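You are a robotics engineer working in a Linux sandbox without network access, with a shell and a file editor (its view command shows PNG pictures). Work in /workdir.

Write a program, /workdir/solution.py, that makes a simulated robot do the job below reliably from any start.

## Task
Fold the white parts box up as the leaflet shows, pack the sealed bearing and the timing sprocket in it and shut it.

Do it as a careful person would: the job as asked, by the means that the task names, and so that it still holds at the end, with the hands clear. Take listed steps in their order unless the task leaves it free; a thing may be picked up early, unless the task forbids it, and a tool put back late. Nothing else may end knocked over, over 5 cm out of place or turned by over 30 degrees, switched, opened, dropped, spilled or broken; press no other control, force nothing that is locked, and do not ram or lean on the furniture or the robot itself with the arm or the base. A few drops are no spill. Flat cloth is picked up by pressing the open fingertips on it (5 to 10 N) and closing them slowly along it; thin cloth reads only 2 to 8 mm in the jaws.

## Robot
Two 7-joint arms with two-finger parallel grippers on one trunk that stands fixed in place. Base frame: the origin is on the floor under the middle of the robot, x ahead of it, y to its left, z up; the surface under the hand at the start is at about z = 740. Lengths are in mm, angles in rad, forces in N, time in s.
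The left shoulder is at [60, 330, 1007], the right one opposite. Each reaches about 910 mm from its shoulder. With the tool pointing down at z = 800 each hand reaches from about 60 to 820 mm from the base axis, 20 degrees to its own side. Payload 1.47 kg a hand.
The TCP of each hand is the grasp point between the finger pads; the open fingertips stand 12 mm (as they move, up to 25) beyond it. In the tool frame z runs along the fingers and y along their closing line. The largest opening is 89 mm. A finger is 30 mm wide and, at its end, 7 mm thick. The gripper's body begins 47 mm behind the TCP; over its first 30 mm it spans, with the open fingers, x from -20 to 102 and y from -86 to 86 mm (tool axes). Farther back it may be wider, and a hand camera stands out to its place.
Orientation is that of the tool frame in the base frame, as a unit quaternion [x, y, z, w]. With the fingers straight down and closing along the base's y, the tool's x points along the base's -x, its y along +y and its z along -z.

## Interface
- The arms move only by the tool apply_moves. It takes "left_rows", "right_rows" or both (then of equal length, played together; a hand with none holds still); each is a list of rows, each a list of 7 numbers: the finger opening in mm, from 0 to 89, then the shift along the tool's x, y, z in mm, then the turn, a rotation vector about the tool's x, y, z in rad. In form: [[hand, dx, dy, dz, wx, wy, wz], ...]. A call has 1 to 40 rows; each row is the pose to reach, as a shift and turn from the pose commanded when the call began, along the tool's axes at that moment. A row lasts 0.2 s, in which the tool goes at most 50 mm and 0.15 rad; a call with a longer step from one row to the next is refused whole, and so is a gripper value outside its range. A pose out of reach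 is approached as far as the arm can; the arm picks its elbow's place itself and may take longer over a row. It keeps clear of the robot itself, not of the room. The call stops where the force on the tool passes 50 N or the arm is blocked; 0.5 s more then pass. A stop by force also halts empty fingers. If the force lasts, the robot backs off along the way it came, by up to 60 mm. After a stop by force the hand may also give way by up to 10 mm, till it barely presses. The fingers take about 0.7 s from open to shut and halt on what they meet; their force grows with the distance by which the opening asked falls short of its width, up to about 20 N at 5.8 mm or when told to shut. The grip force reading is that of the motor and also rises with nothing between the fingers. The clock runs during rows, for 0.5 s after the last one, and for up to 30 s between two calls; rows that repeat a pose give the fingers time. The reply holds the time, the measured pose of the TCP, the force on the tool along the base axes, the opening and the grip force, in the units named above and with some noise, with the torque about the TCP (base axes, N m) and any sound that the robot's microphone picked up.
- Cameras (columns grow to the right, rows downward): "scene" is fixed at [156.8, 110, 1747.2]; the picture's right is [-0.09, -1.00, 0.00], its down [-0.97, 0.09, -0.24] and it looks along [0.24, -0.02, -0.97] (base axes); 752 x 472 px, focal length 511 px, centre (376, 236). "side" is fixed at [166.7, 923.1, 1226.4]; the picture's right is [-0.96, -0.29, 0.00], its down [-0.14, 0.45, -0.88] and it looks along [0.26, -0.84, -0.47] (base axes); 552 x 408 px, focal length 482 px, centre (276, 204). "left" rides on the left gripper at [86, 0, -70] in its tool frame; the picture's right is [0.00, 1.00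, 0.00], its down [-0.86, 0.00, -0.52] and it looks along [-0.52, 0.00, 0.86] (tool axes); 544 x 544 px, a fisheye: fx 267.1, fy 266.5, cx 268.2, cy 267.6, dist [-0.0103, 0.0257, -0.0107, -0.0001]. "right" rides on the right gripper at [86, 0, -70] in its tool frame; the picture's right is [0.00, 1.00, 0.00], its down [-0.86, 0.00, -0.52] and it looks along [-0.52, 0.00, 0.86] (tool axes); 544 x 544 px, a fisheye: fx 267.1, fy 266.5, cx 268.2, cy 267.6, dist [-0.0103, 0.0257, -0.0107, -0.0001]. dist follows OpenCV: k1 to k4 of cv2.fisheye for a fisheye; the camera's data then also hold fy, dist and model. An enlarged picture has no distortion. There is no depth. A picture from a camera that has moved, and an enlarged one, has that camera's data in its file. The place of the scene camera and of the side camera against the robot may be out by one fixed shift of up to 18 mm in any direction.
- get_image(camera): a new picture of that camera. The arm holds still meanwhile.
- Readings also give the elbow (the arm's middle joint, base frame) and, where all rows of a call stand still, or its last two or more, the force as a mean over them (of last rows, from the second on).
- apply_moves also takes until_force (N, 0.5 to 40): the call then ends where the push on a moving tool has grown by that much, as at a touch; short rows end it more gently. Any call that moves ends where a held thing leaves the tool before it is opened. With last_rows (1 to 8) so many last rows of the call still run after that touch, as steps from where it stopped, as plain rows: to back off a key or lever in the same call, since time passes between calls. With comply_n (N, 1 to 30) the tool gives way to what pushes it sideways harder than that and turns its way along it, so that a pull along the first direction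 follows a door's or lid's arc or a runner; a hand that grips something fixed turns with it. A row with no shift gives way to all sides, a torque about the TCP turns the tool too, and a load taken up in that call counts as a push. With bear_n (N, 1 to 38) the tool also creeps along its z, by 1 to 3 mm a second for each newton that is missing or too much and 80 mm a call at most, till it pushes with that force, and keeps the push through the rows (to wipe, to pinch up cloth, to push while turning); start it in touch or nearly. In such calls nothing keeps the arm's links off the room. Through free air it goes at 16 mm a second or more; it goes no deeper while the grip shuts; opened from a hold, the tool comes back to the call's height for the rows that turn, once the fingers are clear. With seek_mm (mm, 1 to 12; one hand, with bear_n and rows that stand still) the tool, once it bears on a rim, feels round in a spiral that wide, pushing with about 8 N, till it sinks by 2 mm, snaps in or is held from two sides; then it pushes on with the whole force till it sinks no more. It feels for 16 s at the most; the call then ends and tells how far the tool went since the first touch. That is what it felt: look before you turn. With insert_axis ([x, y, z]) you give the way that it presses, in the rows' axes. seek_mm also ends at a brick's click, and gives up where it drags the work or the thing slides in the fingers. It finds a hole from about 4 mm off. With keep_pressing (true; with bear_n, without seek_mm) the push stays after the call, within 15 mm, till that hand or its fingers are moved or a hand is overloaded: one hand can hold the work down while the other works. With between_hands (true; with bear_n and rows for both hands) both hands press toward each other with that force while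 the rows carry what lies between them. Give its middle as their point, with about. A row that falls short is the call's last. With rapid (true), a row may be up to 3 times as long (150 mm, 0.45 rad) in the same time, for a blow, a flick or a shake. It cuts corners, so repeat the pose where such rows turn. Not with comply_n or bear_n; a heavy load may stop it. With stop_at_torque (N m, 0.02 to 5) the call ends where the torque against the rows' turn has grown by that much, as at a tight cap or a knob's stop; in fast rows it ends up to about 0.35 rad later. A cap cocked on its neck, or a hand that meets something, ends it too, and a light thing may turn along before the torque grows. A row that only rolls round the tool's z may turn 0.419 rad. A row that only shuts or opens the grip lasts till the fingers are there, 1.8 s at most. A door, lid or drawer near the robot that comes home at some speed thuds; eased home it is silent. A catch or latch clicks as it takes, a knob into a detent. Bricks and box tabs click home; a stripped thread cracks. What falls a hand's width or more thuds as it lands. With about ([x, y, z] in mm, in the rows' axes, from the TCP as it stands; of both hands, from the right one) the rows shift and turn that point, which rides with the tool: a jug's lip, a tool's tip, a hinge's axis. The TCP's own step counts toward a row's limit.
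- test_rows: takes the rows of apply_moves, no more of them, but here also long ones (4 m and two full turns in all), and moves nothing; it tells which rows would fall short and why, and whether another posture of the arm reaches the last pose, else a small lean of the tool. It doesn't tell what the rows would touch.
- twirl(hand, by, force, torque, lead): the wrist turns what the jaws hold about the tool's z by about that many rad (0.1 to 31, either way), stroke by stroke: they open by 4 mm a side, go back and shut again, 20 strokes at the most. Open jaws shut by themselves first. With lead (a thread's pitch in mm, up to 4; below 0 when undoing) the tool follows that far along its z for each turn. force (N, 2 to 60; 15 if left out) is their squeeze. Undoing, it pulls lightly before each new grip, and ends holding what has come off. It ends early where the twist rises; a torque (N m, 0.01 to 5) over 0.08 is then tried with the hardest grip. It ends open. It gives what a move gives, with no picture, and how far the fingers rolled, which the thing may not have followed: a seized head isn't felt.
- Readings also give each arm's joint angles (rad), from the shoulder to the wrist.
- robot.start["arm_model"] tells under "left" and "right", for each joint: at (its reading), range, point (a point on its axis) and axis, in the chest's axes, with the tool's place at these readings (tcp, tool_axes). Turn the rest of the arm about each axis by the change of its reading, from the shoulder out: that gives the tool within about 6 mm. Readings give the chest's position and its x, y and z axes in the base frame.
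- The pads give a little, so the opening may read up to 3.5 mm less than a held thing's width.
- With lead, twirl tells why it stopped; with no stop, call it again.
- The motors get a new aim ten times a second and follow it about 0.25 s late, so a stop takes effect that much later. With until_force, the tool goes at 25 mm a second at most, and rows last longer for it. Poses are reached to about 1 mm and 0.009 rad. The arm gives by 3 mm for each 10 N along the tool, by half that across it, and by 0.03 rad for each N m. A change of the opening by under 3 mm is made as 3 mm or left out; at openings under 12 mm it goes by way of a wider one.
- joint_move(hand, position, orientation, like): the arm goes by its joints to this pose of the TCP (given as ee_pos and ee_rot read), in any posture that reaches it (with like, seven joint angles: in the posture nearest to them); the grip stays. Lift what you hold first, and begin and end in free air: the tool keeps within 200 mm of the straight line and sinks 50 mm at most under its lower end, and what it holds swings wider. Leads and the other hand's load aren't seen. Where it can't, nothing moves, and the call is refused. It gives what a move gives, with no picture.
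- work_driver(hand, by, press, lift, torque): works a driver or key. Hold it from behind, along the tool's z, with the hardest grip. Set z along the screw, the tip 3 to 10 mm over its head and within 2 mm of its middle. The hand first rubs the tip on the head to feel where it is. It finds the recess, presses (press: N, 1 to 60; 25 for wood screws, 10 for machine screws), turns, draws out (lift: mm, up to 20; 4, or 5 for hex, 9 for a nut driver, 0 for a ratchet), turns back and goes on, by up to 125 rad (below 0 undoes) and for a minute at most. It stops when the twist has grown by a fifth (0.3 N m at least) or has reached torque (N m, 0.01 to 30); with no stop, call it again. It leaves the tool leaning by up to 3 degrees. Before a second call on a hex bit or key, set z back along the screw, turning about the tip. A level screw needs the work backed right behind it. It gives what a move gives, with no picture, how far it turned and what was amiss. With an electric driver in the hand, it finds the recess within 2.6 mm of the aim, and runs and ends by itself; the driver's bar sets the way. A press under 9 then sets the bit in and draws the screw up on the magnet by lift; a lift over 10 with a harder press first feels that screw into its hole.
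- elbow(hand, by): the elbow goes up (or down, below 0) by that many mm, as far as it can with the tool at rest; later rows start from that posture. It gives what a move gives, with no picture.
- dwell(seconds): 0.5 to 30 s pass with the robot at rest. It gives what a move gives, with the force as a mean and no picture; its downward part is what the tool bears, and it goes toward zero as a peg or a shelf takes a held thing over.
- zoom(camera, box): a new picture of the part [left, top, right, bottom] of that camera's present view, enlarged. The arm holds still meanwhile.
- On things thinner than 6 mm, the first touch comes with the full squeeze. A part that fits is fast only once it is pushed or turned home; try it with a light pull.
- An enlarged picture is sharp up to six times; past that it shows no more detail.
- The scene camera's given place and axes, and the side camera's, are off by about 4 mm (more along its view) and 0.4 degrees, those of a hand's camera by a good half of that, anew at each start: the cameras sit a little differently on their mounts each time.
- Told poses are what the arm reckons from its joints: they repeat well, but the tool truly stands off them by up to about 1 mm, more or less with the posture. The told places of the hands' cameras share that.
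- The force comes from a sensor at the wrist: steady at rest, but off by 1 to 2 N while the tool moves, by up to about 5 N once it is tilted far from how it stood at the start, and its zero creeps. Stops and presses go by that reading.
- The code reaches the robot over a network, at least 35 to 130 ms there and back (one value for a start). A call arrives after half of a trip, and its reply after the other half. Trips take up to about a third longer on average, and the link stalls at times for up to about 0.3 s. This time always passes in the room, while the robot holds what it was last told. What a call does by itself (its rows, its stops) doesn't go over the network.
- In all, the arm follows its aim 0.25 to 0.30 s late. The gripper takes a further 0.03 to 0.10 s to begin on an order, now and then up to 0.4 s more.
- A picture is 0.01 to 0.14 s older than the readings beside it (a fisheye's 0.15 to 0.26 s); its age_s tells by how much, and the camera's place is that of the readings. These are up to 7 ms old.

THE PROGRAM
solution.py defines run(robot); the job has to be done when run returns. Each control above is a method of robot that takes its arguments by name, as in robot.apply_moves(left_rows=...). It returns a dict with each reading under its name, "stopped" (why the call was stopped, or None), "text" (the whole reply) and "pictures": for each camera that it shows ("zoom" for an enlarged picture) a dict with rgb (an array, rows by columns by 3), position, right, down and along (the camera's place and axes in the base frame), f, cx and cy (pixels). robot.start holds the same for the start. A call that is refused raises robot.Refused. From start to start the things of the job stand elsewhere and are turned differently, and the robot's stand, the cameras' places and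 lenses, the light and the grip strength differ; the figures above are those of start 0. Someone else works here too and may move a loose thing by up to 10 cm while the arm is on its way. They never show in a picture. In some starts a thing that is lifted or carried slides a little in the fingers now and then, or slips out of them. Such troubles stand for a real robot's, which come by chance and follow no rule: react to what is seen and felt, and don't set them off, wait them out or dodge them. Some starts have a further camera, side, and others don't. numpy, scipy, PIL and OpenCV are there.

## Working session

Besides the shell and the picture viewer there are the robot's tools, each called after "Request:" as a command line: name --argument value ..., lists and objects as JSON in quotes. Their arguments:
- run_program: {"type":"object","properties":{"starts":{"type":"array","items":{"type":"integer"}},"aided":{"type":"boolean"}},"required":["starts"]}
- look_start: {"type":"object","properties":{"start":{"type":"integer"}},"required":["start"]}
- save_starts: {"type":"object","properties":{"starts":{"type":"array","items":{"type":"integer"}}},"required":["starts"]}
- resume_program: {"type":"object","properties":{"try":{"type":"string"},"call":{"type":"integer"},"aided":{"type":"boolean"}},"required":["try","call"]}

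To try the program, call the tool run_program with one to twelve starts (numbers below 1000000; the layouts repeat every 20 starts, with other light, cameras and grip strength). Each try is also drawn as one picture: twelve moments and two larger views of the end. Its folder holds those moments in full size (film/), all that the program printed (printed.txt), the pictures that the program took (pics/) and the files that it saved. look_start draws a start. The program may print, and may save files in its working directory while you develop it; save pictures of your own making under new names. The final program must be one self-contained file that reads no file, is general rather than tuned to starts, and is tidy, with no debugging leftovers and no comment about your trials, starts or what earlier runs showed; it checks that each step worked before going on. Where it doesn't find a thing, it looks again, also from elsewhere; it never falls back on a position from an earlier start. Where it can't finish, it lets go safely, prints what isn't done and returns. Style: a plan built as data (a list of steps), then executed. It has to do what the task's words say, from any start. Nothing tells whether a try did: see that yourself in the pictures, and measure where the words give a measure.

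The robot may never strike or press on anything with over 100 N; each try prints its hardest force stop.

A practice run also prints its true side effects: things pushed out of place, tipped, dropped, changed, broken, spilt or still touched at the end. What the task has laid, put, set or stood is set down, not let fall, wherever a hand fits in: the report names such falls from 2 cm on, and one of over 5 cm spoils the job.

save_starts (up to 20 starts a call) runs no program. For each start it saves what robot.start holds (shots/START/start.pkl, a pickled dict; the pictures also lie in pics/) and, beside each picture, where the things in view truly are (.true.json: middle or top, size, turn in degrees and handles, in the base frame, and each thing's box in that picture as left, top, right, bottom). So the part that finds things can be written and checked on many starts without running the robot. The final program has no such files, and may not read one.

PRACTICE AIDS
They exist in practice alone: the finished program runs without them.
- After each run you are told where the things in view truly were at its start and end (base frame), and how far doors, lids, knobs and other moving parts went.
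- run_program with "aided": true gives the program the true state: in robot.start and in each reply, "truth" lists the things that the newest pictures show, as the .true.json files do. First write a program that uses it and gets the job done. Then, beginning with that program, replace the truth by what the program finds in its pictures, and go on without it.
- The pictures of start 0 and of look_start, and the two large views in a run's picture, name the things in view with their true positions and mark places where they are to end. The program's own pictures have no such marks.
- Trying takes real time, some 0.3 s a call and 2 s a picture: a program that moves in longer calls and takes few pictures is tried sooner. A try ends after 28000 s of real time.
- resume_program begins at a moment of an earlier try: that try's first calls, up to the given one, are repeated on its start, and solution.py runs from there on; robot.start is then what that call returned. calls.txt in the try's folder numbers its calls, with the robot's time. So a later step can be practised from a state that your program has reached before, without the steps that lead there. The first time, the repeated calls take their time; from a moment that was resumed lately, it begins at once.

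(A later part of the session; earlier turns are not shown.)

```bash
cd /workdir/dev; cat job.py
```

```text
# ---------------------------------------------------------------- what is known of the scene

SIGN = {"left": 1, "right": -1}
RIGHT_SHOULDER = vec(60, -330)
PARK_Y = {"left": 320.0, "right": -130.0}
PARK_HEIGHT = 246.0


class Job:
    """The robot, and what it has seen of the box, the parts and the bench."""

    def __init__(self, robot):
        self.rig = Rig(robot)
        self.cameras = {hand: Camera() for hand in HANDS}
        self.box = self.bench = self.spot = None
        self.parts = {}
        self.attempt = 0

    def views(self, hands=HANDS):
        return [View(self.rig.picture(hand), self.cameras[hand]) for hand in hands]

    def overview(self, x=420.0):
        """Pictures of the whole bench from high up, with the hands turned both ways."""
        views = []
        for yaw in (0, 180):
            poses = {hand: vec(x, 200 * SIGN[hand], TABLE_Z + 280, yaw * SIGN[hand], 0, 0, 0) for hand in HANDS}
            self.stand(poses)
            views += self.views()
        return views

    def stand(self, poses):
        """Go to upright poses high up, turn there, and come to rest with the elbows up."""
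        rig = self.rig
        rig.move({hand: [np.r_[pose[:3], rig.aim[hand][3], 0, 0, pose[6]]] for hand, pose in poses.items()})
        rig.move({hand: [pose] for hand, pose in poses.items()}, rest=2)
        for hand, pose in poses.items():
            if abs(rig.reading[hand + "_joint angles"][2]) > 0.5:
                rig.straighten(hand, pose)
                rig.go(hand, pose, rest=1)

    def parking(self, hand, yaw, gap=0.0):
        return vec(max(self.spot.origin[0], 430) - 86, PARK_Y[hand], TABLE_Z + PARK_HEIGHT, yaw, 0, 0, gap)

    def park(self, yaw=180):
        self.rig.rise(HANDS, 120)
        self.stand({hand: self.parking(hand, yaw * SIGN[hand]) for hand in HANDS})

    def look(self, expected):
        """Clear the view and measure the box again; `expected` names the folds that may have changed."""
        self.park()
        views = self.views()
        box = track(views, self.box, expected)
        if box is None:
            views = self.overview()
            box = track(views, self.box, expected)
            self.park()
        if box is None:
            raise Failed("the box cannot be made out")
        self.box = box
        for name in self.parts:
            inside = find_part(views, name, box.origin[:2], (62, 62))
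            if inside is not None:
                self.parts[name] = inside

    def reach(self, goals):
        """From the parking places to the goals, one hand after the other, if the box still lies as seen."""
        rig = self.rig
        self.stand({hand: self.parking(hand, goal[3], goal[6]) for hand, goal in goals.items()})
        for hand, goal in goals.items():
            rig.go(hand, changed(goal, z=max(goal[2], TABLE_Z + 110)), rest=2)
        self.confirm(goals)
        rig.move({hand: [goal] for hand, goal in goals.items()}, speed=150.0, rest=2)
        for hand in goals:
            rig.tare(hand)

    def confirm(self, hands):
        if agreement(self.views(hands), self.box) < 0.3:
            raise Failed("the box has been moved")

    def let_go(self):
        """Open what pinches the card and draw each hand back along its fingers, the holding hand last."""
        rig = self.rig
        for hand in sorted(HANDS, key=lambda hand: rig.force(hand)[2]):
            pose = rig.pose(hand)
            if pose[2] < TABLE_Z + 120:
                with suppress(Failed, rig.robot.Refused):
                    rig.go(hand, pose, speed=40.0)
                    if 1.5 < rig.width(hand) < 44:
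                        rig.grip(hand, 62)
                    rig.go(hand, shifted(rig.aim[hand], -70 * orientation(pose)[:, 2]), speed=80.0)

    def is_packed(self, name):
        return bool(np.all(abs(self.box.local(np.r_[self.parts[name], 0])[:2]) < 64))


# ---------------------------------------------------------------- getting ready

def survey(job):
    """Find the blank, the parts and a free place to work in."""
    if not job.attempt:
        for hand in HANDS:
            job.rig.straighten(hand, vec(420, 200 * SIGN[hand], TABLE_Z + 280, 0, 0, 0, 0))
    views = job.overview(420.0 + 40 * job.attempt * (-1) ** job.attempt)
    box = search(views, Box(480, 60, 0), 240, 60)
    box = refine(views, box, (12, 8, 6, 4, 2.5, 2, 2), calibrate=True)
    if agreement(views, box) < 0.6:
        raise Failed("the blank cannot be made out")
    job.box, job.bench = box, Bench(views, box)
    job.spot = free_spot(job.bench)
    locate_parts(job, views, PARTS)


def locate_parts(job, views, names):
    for name in names:
        middle = find_part(views, name, (500, -50), (340, 500), job.bench)
        if middle is None:
            raise Failed(f"the {name} cannot be found")
        job.parts[name] = middle


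def free_spot(bench):
    """Where the blank lies square to the robot, on the bench, clear of the leaflet and in easy reach."""
    def cost(spot):
        outline = spot.edges()[0]
        crowded = max(0, 50 - bench.read(bench.room, outline).min())
        overhang = max(0, 20 - bench.read(bench.inside, outline).min())
        return 100 * crowded + 10 * overhang + abs(spot.origin[0] - 450)
    return min((Box(x, 0, 0) for x in range(350, 511, 5)), key=cost)


def between(box, goal, share):
    return Box(*(box.numbers() + (goal.numbers() - box.numbers()) * share)[:3])


def leeway(job, points):
    """How far a part's middle at these points is from the blank's way to its spot and the fingers' places there."""
    swept = [between(job.box, job.spot, share).distance(points) for share in np.linspace(0, 1, 9)]
    fingers = [np.linalg.norm((points - job.spot.point(place))[..., :2], axis=-1) - 20
               for place in ((0, -222, 0), (-160, 0, 0), (160, 0, 0))]
    return np.min(swept + fingers, 0)


def out_of_the_way(job, name):
    return leeway(job, np.r_[job.parts[name], TABLE_Z]) > 42


def move_aside(job, name):
    """Set the part down at the nearest place where it hinders nothing."""
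    bench, grid = job.bench, job.bench.grid
    free = (leeway(job, grid) > 65) & (job.spot.local(grid)[..., 1] < -130)
    free &= (bench.read(bench.inside, grid) > 50) & (bench.read(bench.room, grid) > 90)
    free &= abs(np.linalg.norm(grid[..., :2] - RIGHT_SHOULDER, axis=-1) - 430) < 190
    for other in job.parts.keys() - {name}:
        free &= np.linalg.norm(grid[..., :2] - job.parts[other], axis=-1) > 100
    if not free.any():
        raise Failed(f"there is no room for the {name}")
    goal = grid[free][np.linalg.norm(grid[free][:, :2] - job.parts[name], axis=1).argmin()]
    held = pick_up(job, name)
    set_down(job, name, [np.r_[goal[:2], held[2:]]], 0.0)


def at_spot(job):
    return np.linalg.norm(job.box.origin - job.spot.origin) < 12 and abs(job.box.yaw - job.spot.yaw) < 4


def slide_blank(job):
    """Press on the blank with both hands and draw it to its spot."""
    rig, box = job.rig, job.box
    holds = {"right": ((0, -117, CARD), -30, (0, -10)), "left": ((0, 220, CARD), 30, (0, 10))}

    def spots(box):
        return {hand: box.pose(*hold) for hand, hold in holds.items()}
    job.reach({hand: hover(spot) for hand, spot in spots(box).items()})
    press_down(rig, spots(box), 8.0)
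    stages = [spots(between(box, job.spot, share)) for share in np.linspace(0, 1, 21)]
    rig.move({hand: [rig.aim[hand] + stage[hand] - stages[0][hand] for stage in stages] for hand in HANDS},
             speed=50.0, rest=2)
    lag = {hand: (stages[-1][hand] - rig.pose(hand))[:3] * (1, 1, 0) for hand in HANDS}
    rig.move({hand: [shifted(rig.aim[hand], lag[hand])] for hand in HANDS}, speed=30.0, rest=2)
    job.box = job.spot


def calibrate(job):
    """See the blank with both hands turned both ways, which shows how the cameras sit on them."""
    views = []
    for yaw, shift in ((0, 130), (180, 0)):
        job.stand({hand: shifted(job.parking(hand, yaw * SIGN[hand]), vec(shift, 0, 0)) for hand in HANDS})
        views += job.views()
    job.box = refine(views, job.box, (6, 4, 2.5, 2, 2), calibrate=True)


# ---------------------------------------------------------------- folding

def fold_side(job, where):
    rig, box, side = job.rig, job.box, SIDES[where]
    crease = Crease(rig, box, "right", 0, (86.5 * side, 0), (side, 0), 52.0)
    hold = box.pose((0, 35, CARD), 270, (0, 28))
    job.reach({"right": crease.ready(), "left": hover(hold)})
    press_down(rig, {"left": hold})
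    if box.folds[f"{where} side"] < 15:
        crease.prise(11.0)
    crease.fold_over(151, 8, aside=(0, -25, 0))


def fold_ear(job, where, end):
    """One hand pinches the side wall upright, the other sweeps the ear round."""
    rig, box, side, way = job.rig, job.box, SIDES[where], {"front": -1, "back": 1}[end]
    holder, sweeper = ("left", "right") if end == "front" else ("right", "left")

    def arc(degrees):
        cos, sin = np.cos(np.radians(degrees)), np.sin(np.radians(degrees))
        ear, behind = vec(-side * sin, way * cos, 0), vec(side * cos, way * sin, 0)
        return box.pose(vec(86.5 * side, 88.3 * way, 22) + 38 * ear + behind * (1.5 + abs(behind) @ [FINGER, 10, 0]), 0)
    job.reach({sweeper: changed(arc(-12), z=TABLE_Z + 85),
               holder: box.pose((86.5 * side, -42 * way, 28), -270 * way, (0, -20 * way), gap=56)})
    rig.grip(holder, 0)
    rig.go(sweeper, arc(-12), speed=100.0)
    rig.go(sweeper, *map(arc, np.linspace(-6, 172, 30)), speed=60.0, rest=2)
    rig.go(sweeper, *map(arc, np.linspace(166, 65, 9)), changed(arc(65), z=TABLE_Z + 85), speed=100.0)
    rig.grip(holder, 56)


def hold_floor(job, goal):
    """The left hand holds the box down by its floor; the right one stands ready at `goal`."""
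    hold = job.box.pose((0, 38, CARD), 270, (0, 17))
    job.reach({"right": goal, "left": hover(hold)})
    press_down(job.rig, {"left": hold})


def raise_front(job):
    """Stand the front wall up and crease the inner wall in over the ears."""
    rig, box = job.rig, job.box
    crease = Crease(rig, box, "right", -270, (0, -91.5), (0, -1), 107.8)
    hold_floor(job, crease.ready())
    if box.folds["front wall"] < 12:
        crease.prise(6.0, upto=42, sag=3.0)
    else:
        rig.go("right", crease.pose(100, 25), crease.pose(75, 55), speed=60.0)
    over = (60, 72), (40, 80), (15, 88), (0, 92), (-15, 90), (-30, 84), (-40, 72), (-42, 65), (-43, 57), (-72, 56)
    rig.go("right", *(crease.pose(*point) for point in over), speed=40.0, rest=2)
    PEEK(job, 'over')
    rig.go("right", *(box.pose(on_inner_wall(90, roll, 40) + (0, FINGER, -3), -270) for roll in (105, 120, 135)),
           speed=30.0, rest=2)
    PEEK(job, 'hook')
    rig.go("right", *(crease.pose(*point) for point in ((-72, 50), (-60, 70), (-30, 100), (0, 110))), speed=50.0)


def roll_front(job):
    """With one finger on either side, turn the inner wall down and squeeze it against the front wall."""
    rig, box = job.rig, job.box

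    def rolled(wall, roll):
        tip, lean = on_inner_wall(wall, roll, 36), min(40, (180 - roll) / 2)
        gap = min(62, (tip[1] + 93.5) / np.cos(np.radians(lean))) if roll > 95 else 62
        return box.pose(tip - backward(lean) * gap / 2 + backward(lean - 90) * finger_rise(gap), -180, (0, -lean), gap)

    def astride(z, lean, gap, span):
        return box.pose((0, -93 + span / 2, z), -180, (0, -lean), gap)
    hold_floor(job, rolled(35, 40))
    way = [rolled(*folds) for folds in ((48, 50), (60, 60), (75, 75), (87, 92), (90, 115), (90, 135), (90, 150))]
    way += [astride(*pose) for pose in ((18, 7, 30, 30), (5, 7, 30, 30), (5, 5, 0, 18), (5, 0, 0, 11))]
    stroke = [astride(*pose) for pose in ((5, 0, 14, 12), (18, 0, 14, 12), (18, 0, 0, 11), (4, 0, 0, 11))]
    clicks = rig.clicks
    for pose in way + stroke + stroke:
        if rig.clicks < clicks + 2:
            try:
                rig.go("right", pose, speed=30.0, rest=3)
            except Slipped:     # the springy wall gave way between the jaws
                rig.go("right", pose, speed=30.0, rest=3)
            PEEK(job, 'roll')
    rig.grip("right", 40)
    rig.go("right", changed(rig.aim["right"], z=TABLE_Z + 105), speed=80.0)
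    top = box.pose((0, -88, 56), -270)
    rig.go("right", changed(top, z=TABLE_Z + 105), hover(top), rest=2)
    rig.tare("right")
    for force in (8, 16, 25, 33):
        rig.bear({"right": (changed(top, z=min(top[2], rig.pose("right")[2])), UP * force)})
    PEEK(job, 'pressed')
    rig.rise(["right"], 110)


def fold_wing(job, where):
    rig, box, side = job.rig, job.box, SIDES[where]
    crease = Crease(rig, box, "left", 0, (82 * side, 252), (side, 0), 44.3)
    hold = box.pose((-15 * side, 185, CARD), -270, (-10 * side, -10))
    job.reach({"left": crease.ready(), "right": hover(hold)})
    press_down(rig, {"right": hold})
    if box.folds[f"{where} wing"] < 15:
        crease.prise(11.0)
    crease.fold_over(173, 2, aside=(0, 8, 0))


def fold_flap(job):
    """The flap is left short of square: its spring is what keeps the lid shut."""
    rig, box = job.rig, job.box
    crease = Crease(rig, box, "left", 270, (0, 316), (0, 1), 43.5)
    hold = box.pose((0, 200, CARD), -270, (0, -10))
    job.reach({"left": crease.ready(), "right": hover(hold)})
    press_down(rig, {"right": hold})
    if box.folds["flap"] < 15:
        crease.prise(11.0)
    crease.fold_over(112, 0)


def raise_back(job):
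    """Lift the lid by its flap, get under it, and stand it and the back wall up."""
    rig, box = job.rig, job.box

    def go(speed, *points):
        rig.go("left", *(from_behind(box, point) for point in points), speed=speed)
    hold = box.pose((0, -36, CARD), -270, (0, -18))
    job.reach({"right": hover(hold), "left": from_behind(box, vec(0, 356, 10))})
    press_down(rig, {"right": hold}, 24.0)
    if box.folds["back wall"] + box.folds["lid"] < 15:
        go(40.0, on_back(180, 0, 2.8))
        go(80.0, *(on_back(180, 0, lid) for lid in range(5, 61, 5)))
        go(120.0, *(on_back(180, 0, lid) for lid in range(55, 9, -5)))
    go(110.0, on_back(158, 0, 8), *(on_back(158, 0, lid) for lid in range(10, 86, 5)))
    go(80.0, on_back(60, 0, 85), on_back(10, 0, 80))
    go(30.0, *(on_back(9, wall, 80 - 0.4 * wall) for wall in range(5, 56, 5)))
    PEEK(job, 'pass 1')
    go(50.0, *(on_back(9, wall, 80 - 0.4 * wall) for wall in (40, 25)), on_back(51, 15) + (0, 16, -3))
    PEEK(job, 'rest 1')
    go(30.0, on_back(46, 14), *(on_back(44, wall) for wall in range(20, 91, 10)))
    rig.wait(8)
    PEEK(job, 'pass 2')
    go(60.0, *(on_back(44, wall) for wall in (75, 60, 45, 30)), vec(0, 190, 25), vec(0, 290, 40))


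# ---------------------------------------------------------------- packing and shutting

def grasp_frame(job, name):
    """The part's place, turned so that the open fingers keep clear of the other part."""
    middle = job.parts[name]

    def clearance(yaw):
        fingers = Frame(*middle, yaw).point([(x, y, 0) for x in (-FINGER, 0, FINGER) for y in (-45, 45)])[:, :2]
        return min(55, *(np.linalg.norm(fingers - job.parts[other], axis=1).min() for other in job.parts.keys() - {name}))
    return Frame(*middle, max(range(0, -180, -15), key=clearance))


def pick_up(job, name):
    """Look at the part from close by, take it from above and lift it a little."""
    rig = job.rig
    if job.attempt:
        locate_parts(job, job.overview(), [other for other in PARTS if not job.is_packed(other)])
    job.stand({hand: job.parking(hand, 0 if hand == "right" else 180) for hand in HANDS})
    rig.go("right", grasp_frame(job, name).pose((40, 0, 110), 0))
    for _ in range(3):
        rig.go("right", grasp_frame(job, name).pose((40, 0, 62), 0), rest=2)
        known, seen = job.parts[name], find_part(job.views(["right"]), name, job.parts[name], (110, 110))
        LOG('seen', name, known, seen, SCORES[name])
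        if seen is None:
            raise Failed(f"the {name} is not where it was")
        job.parts[name] = seen
        if np.linalg.norm(seen - known) < 15:
            break
    frame = grasp_frame(job, name)
    rig.go("right", frame.pose((0, 0, 62), 0, gap=76), rest=2)
    rig.go("right", frame.pose((0, 0, 3), 0, gap=76), speed=60.0, rest=2)
    rig.grip("right", 40, rest=4)
    if not is_holding(rig):
        rig.grip("right", 76)
        raise Failed(f"the jaws did not get the {name}")
    return frame.pose((0, 0, 28), 0, gap=40)


def is_holding(rig):
    return 44 < rig.width("right") < 56


def set_down(job, name, way, level):
    """Carry the part along the way and lower it till the surface at `level` takes it."""
    rig = job.rig
    rig.go("right", changed(rig.aim["right"], z=TABLE_Z + 28), speed=60.0)
    rig.go("right", *way, speed=120.0, rest=2)
    if not is_holding(rig):
        raise Failed(f"the {name} slipped out of the jaws")
    rig.tare("right")
    for z in (18, 14, 10, 7, 4.5, 2):
        rig.go("right", changed(way[-1], z=TABLE_Z + level + z), speed=60.0 if z == 18 else 20.0, rest=2)
        if rig.force("right")[2] > 2.5:
            break
    LOG('set', z, rig.force('right'), rig.width('right'))
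    rig.grip("right", 64, rest=3)
    job.parts[name] = way[-1][:2]


def pack(job, name):
    box = job.box
    others = [job.parts[other] for other in job.parts.keys() - {name} if job.is_packed(other)]
    slots = box.point([(-35, 0, 0), (35, 0, 0), (0, -32, 0), (0, 32, 0)])
    slot = max(slots, key=lambda slot: min([66, *(np.linalg.norm(slot[:2] - other) for other in others)]))
    held = pick_up(job, name)
    outside = (held - np.r_[box.origin, held[3:]])[:2]
    near = np.r_[box.origin[:2] + outside * min(1, 175 / np.linalg.norm(outside)), held[2], box.yaw, held[4:]]
    set_down(job, name, [near, changed(near, z=TABLE_Z + 72), np.r_[slot[:2], TABLE_Z + 72, near[3:]]], CARD)


def tuck_flap(job):
    """The left hand brings the lid over and backs the box; the right one steers the flap in."""
    rig, box = job.rig, job.box
    wall, lid = box.folds["back wall"], box.folds["lid"]

    def at_flap(lid, flap, reach=20):
        return from_front(box, on_back(reach, 88, lid, flap))
    stop = from_front(box, vec(0, -94, 42), 58)
    job.reach({"right": shifted(stop, box.axes @ (0, -12, 0)), "left": from_behind(box, vec(0, 280, 40))})
    rig.move({"right": [stop], "left": [from_behind(box, on_back(25, wall - 10, lid - 10))]}, speed=80.0)
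    rig.go("left", *(from_behind(box, on_back(25, *folds)) for folds in np.linspace((wall, lid), (75, 55), 4)),
           from_behind(box, on_back(25, 87, 58), 45), from_behind(box, on_back(60, 87, 66), 30), speed=40.0, rest=2)
    PEEK(job, 'over')
    clear = box.axes @ (0, -40, 0)
    rig.go("right", shifted(stop, clear), shifted(at_flap(58, 55), clear), at_flap(58, 55), speed=80.0)
    rig.go("right", at_flap(70, 62), speed=30.0, rest=2)
    PEEK(job, 'flap')
    rig.go("left", from_behind(box, on_back(60, 87, 40), 30), from_behind(box, vec(0, 112, 85)),
           from_behind(box, vec(0, 108, 40)), speed=80.0)
    rig.go("left", from_behind(box, on_back(40, 88)), speed=30.0, rest=2)
    rig.go("right", at_flap(71, 80), at_flap(72, 104), speed=30.0, rest=2)
    PEEK(job, 'aimed')
    rig.go("right", at_flap(79, 102), changed(at_flap(79, 102), z=TABLE_Z + 60), speed=30.0, rest=2)
    PEEK(job, 'in')
    rig.go("right", shifted(rig.aim["right"], box.axes @ (0, -15, 0)), speed=50.0)


def shut_lid(job):
    rig, box = job.rig, job.box

    def above(y, z):
        return box.pose((0, y, z), -180, (0, -30))
    if box.folds["back wall"] + box.folds["lid"] < 160:
        tuck_flap(job)
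    else:
        job.reach({"right": above(-100, 100), "left": from_behind(box, vec(0, 125, 40))})
        rig.go("left", from_behind(box, on_back(40, 88)), speed=30.0)
    rig.go("right", above(-100, 100), above(-62, 100), speed=100.0)
    rig.go("right", above(-66, 54), speed=40.0, rest=2)
    rig.wait(8)
    PEEK(job, 'pressed')
    rig.go("right", above(-66, 90), speed=30.0)
    rig.go("left", shifted(rig.aim["left"], box.axes @ (0, 30, 0)), speed=30.0)


# ---------------------------------------------------------------- the plan

@dataclass
class Step:
    what: str
    act: Callable
    args: tuple = ()
    done: Callable = None                       # the check; without one, the action checks itself
    folds: dict = field(default_factory=dict)   # how the panels should stand afterwards


def folded(**least):
    return lambda job: all(job.box.folds[name.replace("_", " ")] >= angle for name, angle in least.items())


def panel_step(name, act, args, rest, least):
    return Step(f"fold the {name}", act, args, folded(**{name: least}), {name: rest})


def total(job, *names):
    return sum(job.box.folds[name] for name in names)


PLAN = [
    Step("find the blank and the parts", survey),
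    *(Step(f"move the {name} out of the way", move_aside, (name,), lambda job, name=name: out_of_the_way(job, name))
      for name in PARTS),
    Step("slide the blank to a free place", slide_blank, (), at_spot),
    Step("calibrate the cameras", calibrate),
    *(panel_step(f"{where} side", fold_side, (where,), 85, 76) for where in SIDES),
    *(panel_step(f"{where} {end} ear", fold_ear, (where, end), 90, 72) for end in ("front", "back") for where in SIDES),
    Step("raise the front wall", raise_front, (),
         lambda job: total(job, "front wall") > 35 and total(job, "front wall", "wall top", "inner wall") > 90,
         {"front wall": 58, "wall top": 43, "inner wall": 26}),
    Step("roll the inner wall down till its tabs click", roll_front, (),
         lambda job: job.rig.clicks >= 2 and total(job, "front wall") > 80 and total(job, "wall top", "inner wall") > 168,
         {"front wall": 90, "wall top": 87, "inner wall": 92, "near side": 89, "far side": 89}),
    *(panel_step(f"{where} wing", fold_wing, (where,), 96, 88) for where in SIDES),
    panel_step("flap", fold_flap, (), 60, 45),
    Step("raise the back wall and the lid", raise_back, (), folded(back_wall=22, lid=25), {"back wall": 45, "lid": 40}),
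    *(Step(f"pack the {name}", pack, (name,), lambda job, name=name: job.is_packed(name)) for name in PARTS),
    Step("shut the lid", shut_lid, (), lambda job: total(job, "back wall") > 82 and total(job, "back wall", "lid") > 176,
         {"back wall": 88, "lid": 93, "flap": 86}),
]
ATTEMPTS = 4


def carry_out(job, step):
    """Act, look, and act again till the step's check holds."""
    troubles = (Failed, job.rig.robot.Refused)
    for job.attempt in range(ATTEMPTS):
        if step.done and step.done(job):
            return
        try:
            step.act(job, *step.args)
            if not step.done:
                return
        except troubles as trouble:
            LOG('TROUBLE', trouble)
            job.let_go()
        if job.spot:
            job.look(step.folds)
    if not (step.done and step.done(job)):
        raise Failed(f"it did not hold after {ATTEMPTS} attempts")


def run(robot):
    job = Job(robot)
    for index, step in enumerate(PLAN):
        try:
            LOG('STEP', step.what)
            carry_out(job, step)
        except (Failed, robot.Refused) as trouble:
            print(f"Could not {step.what}: {trouble}.")
            print("Not done:", "; ".join(left.what for left in PLAN[index:]))
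            job.let_go()
            return
    print("The box is folded, packed and shut.")
```

```bash
cd /workdir/runs; ls | tail -20; cat 052_start5/log.txt | cut -c1-230
```

```text
045_start7
046_start7
047_start7
048_start7
049_start7
050_start0
050_start1
050_start13
050_start14
050_start2
050_start8
051_start13
051_start14
051_start2
051_start8
052_start13
052_start14
052_start2
052_start5
052_start8
== find the blank and the parts t=0 call=0
   got [463.4 172.   -4.1] true [463.4 173.   -4. ] spot 450.0 {'bearing': array([ 431.8, -228.2]), 'sprocket': array([ 561.2, -124.6])} [ 1.2  1.9 -1.9 -0.2 -0.2  0.2] [ 0.8  1.5  3.2  0.2  0.1 -0.1]
== move the bearing out of the way t=10 call=11
   seen bearing [ 431.8 -228.2] [ 431.2 -228.2] (np.float64(1.6683304309844973), np.float64(0.05570125952363014))
   set 2 [-0.3 -0.2  2.4] 51.2
   true [463.3 173.   -4. ]  b[ -46.8 -453.4    9. ] s[ 118.2 -289.4   10. ] tilt 0
== move the sprocket out of the way t=47 call=38
   seen sprocket [ 561.2 -124.6] [ 562.5 -124.6] (np.float64(0.76214599609375), np.float64(0.0033983828034251933))
   set 2 [-0.1 -0.3  2.4] 49.1
   true [463.3 173.   -4. ]  b[ -46.8 -453.4    9. ] s[ 199.1 -328.9   10. ] tilt 0
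== slide the blank to a free place t=83 call=63
   confirm 0.96 moved 0.0
   true [456.1  20.3  -1.1]  b[ -65.4 -297.7    9. ] s[ 186.5 -185.8   10. ] tilt 0
   confirm 0.95 moved 0.1
   true [450.9   1.2  -0.7]  b[ -62.6 -278.     9. ] s[ 190.1 -168.    10. ] tilt 0
== calibrate the cameras t=155 call=109
   got [451.    0.6  -0.6] true [450.9   1.2  -0.7] spot 450.0 {'bearing': array([ 384., -276.]), 'sprocket': array([ 640., -168.])} [ 1.3  0.  -2.6  0.  -0.2  0.2] [ 0.5  1.6  3.2  0.2  0.  -0.2]
== fold the near side t=166 call=119
   confirm 0.87 moved 0.1
   floor 0.3 9.9
   bite [50.8  0.5] [8.4 0.5]
   bite [50.   0.4] [10.3  1.9]
   prise -2.0 0.3 [30.3 40.3] [ 5.3 -0.4]
   over 151 [-32.5  26.4] [ 7.  10.6]
   true [451.4   2.5   0. ] S-=86 Ef-=-12 Eb-=-12 b[ -66.4 -278.5    9. ] s[ 187.6 -171.5   10. ] tilt 0
== fold the far side t=240 call=159
   confirm 0.87 moved 0.1
   floor 0.4 5.7
   bite [50.1  0.6] [7.  3.3]
   bite [48.6  0.6] [9.2 2.3]
   prise -3.4 0.4 [30.8 37.6] [6.6 0.2]
   over 151 [-30.7  26.3] [ 5.6 10. ]
   true [446.7   3.9  -0.4] S-=86 S+=85 Ef-=-12 Ef+=-9 Eb-=-12 b[ -59.6 -280.3    9. ] s[ 193.6 -171.4   10. ] tilt 0
== fold the near front ear t=310 call=195
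   confirm 0.85 moved 0.1
   true [446.7   4.4  -0.4] S-=86 S+=85 Ef-=89 Ef+=-9 Eb-=-12 b[ -59.6 -280.8    9. ] s[ 193.6 -171.9   10. ] tilt 0
== fold the far front ear t=346 call=215
   confirm 0.76 moved 0.1
   true [445.7   4.6  -0.4] S-=86 S+=86 Ef-=89 Ef+=90 Eb-=-12 b[ -58.6 -281.1    9. ] s[ 194.6 -172.2   10. ] tilt 0
== fold the near back ear t=382 call=235
   confirm 0.90 moved 0.1
   true [445.8   4.6  -0.7] S-=87 S+=85 Ef-=89 Ef+=90 Eb-=90 b[ -57.4 -281.3    9. ] s[ 195.3 -171.3   10. ] tilt 0
== fold the far back ear t=420 call=257
   confirm 0.86 moved 0.2
   true [445.5   4.9  -0.7] S-=86 S+=86 Ef-=89 Ef+=90 Eb-=90 Eb+?90 b[ -57.2 -281.6    9. ] s[ 195.5 -171.6   10. ] tilt 0
== raise the front wall t=457 call=277
   confirm 0.88 moved 0.1
   floor 0.2 8.7
   bite [106.6   0.4] [4.7 2.6]
   bite [106.    0.5] [6.  0.6]
   prise -1.8 0.2 [74.9 72.7] [2.6 0.3]
   over | L [-1.  39.7  7.1] F[ 0.9 -0.7 24.3] w0 R [  0.1 -33.4  56.9] F[ 0.2 -0.4  1.9] w0 | S-=87 S+=87 Ef-=98 Ef+=98 Eb-=90 Eb+=90 F=91 T=76 I=12 [-0.7  1.1] 0
   hook | L [-1.  39.7  7.1] F[ 1.  -0.6 24.4] w0 R [  0.1 -38.6  26.6] F[-0.   1.   4.3] w0 | S-=90 S+=90 Ef-=93 Ef+=93 Eb-=90 Eb+=90 F=91 T=98 I=34 [-0.7  1.1] 0
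   true [443.5   6.1  -0.7] S-=86 S+=86 Ef-=89 Ef+=89 Eb-=90 Eb+?90 F=51 T=50 I=14 b[ -55.2 -282.8    9. ] s[ 197.5 -172.8   10. ] tilt 0
== roll the inner wall down till its tabs click t=516 call=313
   confirm 0.86 moved 0.1
   roll | L [ 0.1 38.3  7.3] F[ 2.8 -3.2 22.7] w0 R [  -0.6 -145.4   59.4] F[-0.1 -0.2 -0.1] w62 | S-=86 S+=86 Ef-=89 Ef+=89 Eb-=90 Eb+=90 F=50 T=50 I=14 [0.3 0.1] 0
   roll | L [ 0.1 38.3  7.3] F[ 2.5 -3.2 22.7] w0 R [  -0.2 -121.7   62. ] F[-0.3 -0.4  0.2] w62 | S-=86 S+=86 Ef-=89 Ef+=89 Eb-=90 Eb+=90 F=56 T=51 I=14 [0.3 0.7] 0
   roll | L [-0.  38.4  7.3] F[ 2.7 -3.2 22.8] w0 R [ -0.  -92.7  53.8] F[-0.6 -0.4  0.2] w62 | S-=86 S+=86 Ef-=89 Ef+=89 Eb-=90 Eb+=90 F=71 T=62 I=15 [0.3 0.7] 0
   roll | L [-0.  38.4  7.3] F[ 2.4 -2.7 22.8] w0 R [ -0.  -74.7  37. ] F[ 0.1 -0.7  0.8] w62 | S-=86 S+=86 Ef-=89 Ef+=89 Eb-=90 Eb+=90 F=81 T=74 I=18 [-0.3  0.7] 0
   roll | L [-0.1 38.5  7.3] F[ 2.7 -2.9 22.9] w0 R [ -0.  -71.9  28.1] F[0.2 0.1 2.4] w50 | S-=89 S+=89 Ef-=90 Ef+=90 Eb-=90 Eb+=90 F=85 T=85 I=28 [-0.3  0.7] 0
  MSG stopped in row 4 (right hand): the held thing left the tool; the commanded pose is now the measured one
  FAIL right [ -0.4 -75.3  24. ] [ 442.2  -69.1  764.  -180.6   -0.1  -22.7   38.2] [0.1 0.4 1.4] [ 1.   0.3 -0.5  2.4  1.   0.6 -0.4]
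   roll | L [-0.1 38.4  7.8] F[0.1 0.  1.4] w0 R [  0.  -75.6  22.9] F[-1.7 -0.1  3.4] w38 | S-=90 S+=90 Ef-=90 Ef+=90 Eb-=90 Eb+=90 F=88 T=94 I=38 [0.3 0.1] 0
   roll | L [-0.2 38.6  7.8] F[-0.2  0.7  1.8] w0 R [  0.4 -78.8  20. ] F[-1.1 -0.   3.9] w29 | S-=90 S+=90 Ef-=90 Ef+=90 Eb-=89 Eb+=89 F=88 T=97 I=50 [0.1 0.3] 0
   roll | L [-0.2 38.2  7.8] F[ 0.2 -0.3  1.7] w0 R [  0.6 -78.7  18.5] F[-1.4 -2.   4.1] w31 | S-=90 S+=90 Ef-=90 Ef+=90 Eb-=89 Eb+=89 F=88 T=96 I=50 [ 0.1 -0.9] 0
  MSG stopped in row 4 (right hand): the held thing left the tool; the commanded pose is now the measured one
  FAIL right [  1.1 -78.5   6.3] [ 443.7  -72.4  746.3 -180.7   -0.    -7.1   30. ] [0.1 0.4 0.5] [ 1.2  0.4 -0.6  2.3  0.6  0.5  0.1]
   roll | L [-0.3 38.6  7.9] F[-0.2 -0.   0.5] w0 R [  0.8 -78.3   6.3] F[ 1.4 -0.7  2.7] w30 | S-=90 S+=90 Ef-=90 Ef+=90 Eb-=89 Eb+=89 F=89 T=97 I=58 [-0.1 -0.5] 0
   roll | L [-0.1 38.6  7.9] F[ 0.1 -0.3  0.7] w0 R [ -0.1 -82.6   6.3] F[-0.4  1.2  2.5] w26 | S-=90 S+=90 Ef-=90 Ef+=90 Eb-=89 Eb+=89 F=89 T=95 I=66 [-0.7 -2.5] 0
   roll | L [-0.1 38.6  7.9] F[ 0.2 -0.3  0.2] w0 R [  0.9 -86.6   7.5] F[-0.9  0.9  3.5] w24 | S-=90 S+=90 Ef-=90 Ef+=90 Eb-=89 Eb+=89 F=89 T=90 I=72 [ 0.1 -5.5] 0
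   roll | L [-0.2 38.6  7.9] F[ 0.1 -0.3  0.6] w0 R [  0.8 -87.3   7.4] F[ 0.1 -1.5  4.6] w22 | S-=89 S+=89 Ef-=90 Ef+=90 Eb-=89 Eb+=89 F=89 T=85 I=79 [ 0.1 -5.5] 0
   roll | L [-0.3 39.1  9.6] F[-1.4  1.3  4.1] w0 R [  0.1 -88.6  17.3] F[ 0.6 -2.8 -1.2] w17 | S-=89 S+=89 Ef-=90 Ef+=90 Eb-=89 Eb+=89 F=89 T=74 I=96 B=3 [-0.3 -4.5] 3
   roll | L [ 0.4 39.9  9.4] F[-0.5  2.3  4.1] w0 R [  0.3 -89.7  17.1] F[ 0.  -3.  -1.2] w11 | S-=89 S+=89 Ef-=90 Ef+=90 Eb-=89 Eb+=89 F=90 T=70 I=108 B=3 [-0.1 -2.9] 3
   roll | L [-0.2 38.5  8. ] F[0.2 0.  0.6] w0 R [  0.  -86.2   7.5] F[-3.7 -1.   7.2] w9 | S-=89 S+=89 Ef-=90 Ef+=90 Eb-=89 Eb+=89 F=90 T=71 I=109 [-1.1  1.9] 0
   roll | L [-0.2 38.4  8. ] F[-0.3 -0.5  1.1] w0 R [  0.2 -87.2   5.4] F[-0.3 -0.  -0.1] w14 | S-=89 S+=89 Ef-=90 Ef+=90 Eb-=89 Eb+=89 F=90 T=77 I=102 [-0.9  1.7] 0
   roll | L [-0.1 38.4  8. ] F[-0.1 -0.1  0.7] w0 R [ -0.1 -87.4  18.5] F[-0.4 -0.4 -0.1] w14 | S-=89 S+=89 Ef-=90 Ef+=90 Eb-=89 Eb+=89 F=90 T=77 I=102 [-0.9  1.7] 0
   roll | L [-0.1 38.5  8. ] F[-0.2 -0.1  0.9] w0 R [ -0.1 -87.4  18.4] F[-0.3 -0.1 -0.2] w10 | S-=89 S+=89 Ef-=90 Ef+=90 Eb-=89 Eb+=89 F=90 T=79 I=102 [-1.1  1.1] 0
  MSG heard: click, click
   roll | L [-0.6 38.5  8.2] F[ 0.3 -0.1  0.3] w0 R [  1.3 -86.4  18.2] F[-11.3  -6.9  32.7] w10 | S-=89 S+=89 Ef-=90 Ef+=90 Eb-=89 Eb+=89 F=90 T=80 I=100 [0.3 1.7] 0
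  FAIL right [  1.4 -86.3  18.3] [ 443.8  -80.2  758.3 -180.5   -0.1   -0.1   40. ] [-0.1 -0.3 -0.2] [ 1.3  0.4 -0.7  2.3  0.4  0.6  0.3]
TROUBLE roll the inner wall down till its tabs click : a move was cut short (out of reach)
  FAIL right [  0.6 -87.3  75.3] [ 443.1  -81.2  815.3 -180.3   -0.2   -0.1   62. ] [-0.3 -0.1  0.3] [ 1.4  0.2 -0.8  2.3  0.2  0.7  0.4]
   true [443.7   7.9  -0.4] S-=89 S+=89 Ef-=90 Ef+=90 Eb-=89 Eb+?90 F=90 T=80 I=99 b[ -56.5 -284.3    9. ] s[ 196.6 -175.4   10. ] tilt 0
== fold the near wing t=588 call=378
   confirm 0.85 moved 0.3
   floor 0.2 9.5
   bite [42.4  2.2] [ 6.3 -0.5]
   bite [42.   1.7] [9.1 0.1]
   prise -2.3 0.2 [21.4 38.2] [-0.2 -0.1]
   floor 0.3 9.7
   bite [41.5  2.3] [8.1 0. ]
   bite [41.1  1.7] [9.9 0.2]
   prise -3.2 0.3 [19.9 38.8] [-0.2  0.1]
   floor 0.3 7.8
   bite [40.5  3.6] [ 9.3 -0.3]
   bite [38.6  2.7] [11.5  0. ]
   prise -5.7 0.3 [16.2 40.3] [-0.3  0.1]
TROUBLE fold the near wing : the card's edge slid off the finger
   true [442.2   7.1  -1.8] S-=89 S+=89 Ef-=90 Ef+=90 Eb-=89 Eb+?90 F=90 T=80 I=99 b[ -48.3 -284.8    9. ] s[ 202.2 -169.9   10. ] tilt 0
   confirm 0.86 moved 0.1
   floor 0.3 9.4
   bite [42.3  2.4] [ 7.  -0.4]
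   bite [41.9  1.3] [9.6 0.1]
   prise -2.4 0.3 [21.9 37.7] [ 0.3 -0.4]
   floor 0.4 9.1
   bite [41.   2.7] [ 7.7 -0.6]
   bite [40.   1.7] [10.1 -0.2]
   prise -4.3 0.4 [19.2 38.3] [ 0.2 -0.3]
   floor 0.1 12.5
   bite [30.2  7.8] [-0.1 -0.3]
   bite [ 9.8 11.3] [ 0.1 -0.2]
   prise -34.5 0.1 [-4.8 45.5] [ 0.2 -0.3]
TROUBLE fold the near wing : the card's edge slid off the finger
   true [440.7   6.3  -2.9] S-=89 S+=89 Ef-=90 Ef+=90 Eb-=89 Eb+?90 F=90 T=80 I=99 b[ -41.3 -284.8    9. ] s[ 207.  -165.1   10. ] tilt 0
   confirm 0.90 moved 0.1
   floor 0.5 10.1
   bite [42.8  2.3] [ 6.7 -0.9]
   bite [42.7  1.3] [9.5 0. ]
   prise -1.6 0.5 [22.3 37.1] [ 0.  -0.5]
   floor 0.4 8.4
   bite [42.5  2.3] [ 7.3 -0.6]
   bite [41.8  1.8] [ 9.8 -0.7]
   prise -2.5 0.4 [20.7 38.3] [-0.3 -0.7]
   floor 0.2 9.0
   bite [41.   3.6] [ 8.7 -0.6]
   bite [39.5  2.3] [10.8 -1. ]
   prise -4.8 0.2 [16.9 39.8] [-0.3 -0.5]
TROUBLE fold the near wing : the card's edge slid off the finger
   true [438.8   5.6  -4. ] S-=89 S+=89 Ef-=90 Ef+=90 Eb-=89 Eb+?90 F=90 T=80 I=99 b[ -34.1 -284.6    9. ] s[ 211.9 -160.2   10. ] tilt 0
   confirm 0.86 moved 0.3
   floor 0.4 10.4
   bite [41.8  2.9] [ 6.4 -0.2]
   bite [41.2  1.6] [ 9.  -0.1]
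   prise -3.1 0.4 [20.8 38.6] [ 0.2 -0.6]
   floor 0.5 7.6
   bite [36.   5.5] [-0.  -0.1]
   bite [18.1 10.9] [ 0.4 -0.3]
   prise -26.2 0.5 [ 4.4 44.4] [ 0.2 -0.1]
   floor 0.3 8.7
   bite [31.   8.1] [ 0.1 -0.3]
   bite [10.4 12.6] [ 0.3 -0.4]
   prise -33.9 0.3 [-3.6 46.1] [ 0.1 -0.5]
TROUBLE fold the near wing : the card's edge slid off the finger
   true [438.1   4.8  -4.7] S-=89 S+=89 Ef-=90 Ef+=90 Eb-=89 Eb+?90 F=90 T=80 I=99 b[ -30.  -284.2    9. ] s[ 214.4 -156.8   10. ] tilt 0
END t= 1041.7
```

```bash
cd /workdir/runs; ls 052_start5 052_start5/pics | head -30; cat 052_start5/calls.txt | sed -n 150,260p | cut -c1-200
```

```text
052_start5:
calls.txt
film
film.png
log.txt
looks.pkl
pics
printed.txt
solution.py
state.pkl

052_start5/pics:
000_left.json
000_left.png
000_right.json
000_right.png
000_scene.json
000_scene.png
000_side.json
000_side.png
006_left.json
006_left.png
007_right.json
007_right.png
011_left.json
011_left.png
012_right.json
012_right.png
020_right.json
020_right.png
150 228.6 s apply_moves
151 229.8 s apply_moves
152 231.2 s apply_moves
153 233.6 s apply_moves
154 235.8 s apply_moves
155 237.2 s apply_moves
156 238.7 s joint_move
157 239.7 s apply_moves
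158 239.7 s get_image
159 239.8 s get_image
160 240.7 s apply_moves
161 242.9 s apply_moves
162 244.3 s apply_moves
163 246.9 s apply_moves
164 249.7 s apply_moves
165 249.8 s get_image
166 249.8 s get_image
167 251.7 s apply_moves
168 253.3 s apply_moves
169 254.9 s apply_moves
170 256.1 s apply_moves
171 257.3 s apply_moves
172 258.9 s apply_moves
173 259.7 s apply_moves
174 260.5 s apply_moves
175 262.9 s apply_moves
176 264.5 s apply_moves
177 265.7 s apply_moves
178 268.1 s apply_moves
179 269.5 s apply_moves
180 270.3 s apply_moves
181 273.1 s apply_moves
182 274.7 s apply_moves
183 275.9 s apply_moves
184 282.9 s apply_moves
185 284.9 s apply_moves
186 291.2 s apply_moves
187 299.8 s dwell
188 302.2 s apply_moves
189 303.4 s apply_moves
190 304.6 s apply_moves
191 306.8 s apply_moves
192 309.0 s apply_moves
193 310.4 s apply_moves
194 310.5 s get_image
195 310.6 s get_image
196 311.9 s apply_moves
197 314.1 s apply_moves
198 315.5 s apply_moves
199 317.3 s apply_moves
200 319.9 s apply_moves
201 320.0 s get_image
202 320.1 s get_image
203 321.7 s apply_moves
204 324.3 s apply_moves
205 325.7 s apply_moves
206 332.7 s apply_moves
207 335.9 s apply_moves
208 338.5 s apply_moves
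209 339.3 s apply_moves
210 340.5 s apply_moves
211 342.7 s apply_moves
212 344.9 s apply_moves
213 346.3 s apply_moves
214 346.4 s get_image
215 346.5 s get_image
216 348.0 s apply_moves
217 350.2 s apply_moves
218 351.6 s apply_moves
219 353.8 s apply_moves
220 356.6 s apply_moves
221 356.6 s get_image
222 356.7 s get_image
223 358.4 s apply_moves
224 360.6 s apply_moves
225 362.0 s apply_moves
226 369.0 s apply_moves
227 372.2 s apply_moves
228 374.4 s apply_moves
229 375.2 s apply_moves
230 376.4 s apply_moves
231 378.8 s apply_moves
232 381.0 s apply_moves
233 382.4 s apply_moves
234 382.5 s get_image
235 382.6 s get_image
236 383.9 s apply_moves
237 386.1 s apply_moves
238 387.5 s apply_moves
239 389.4 s joint_move
240 390.4 s apply_moves
241 392.6 s apply_moves
242 394.6 s apply_moves
243 394.7 s get_image
244 394.8 s get_image
245 396.5 s apply_moves
246 398.9 s apply_moves
247 400.3 s apply_moves
248 407.3 s apply_moves
249 410.5 s apply_moves
250 412.9 s apply_moves
251 413.7 s apply_moves
252 414.9 s apply_moves
253 416.7 s apply_moves
254 418.9 s apply_moves
255 420.3 s apply_moves
256 420.4 s get_image
257 420.5 s get_image
258 421.7 s apply_moves
259 423.9 s apply_moves
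260 425.3 s apply_moves
```

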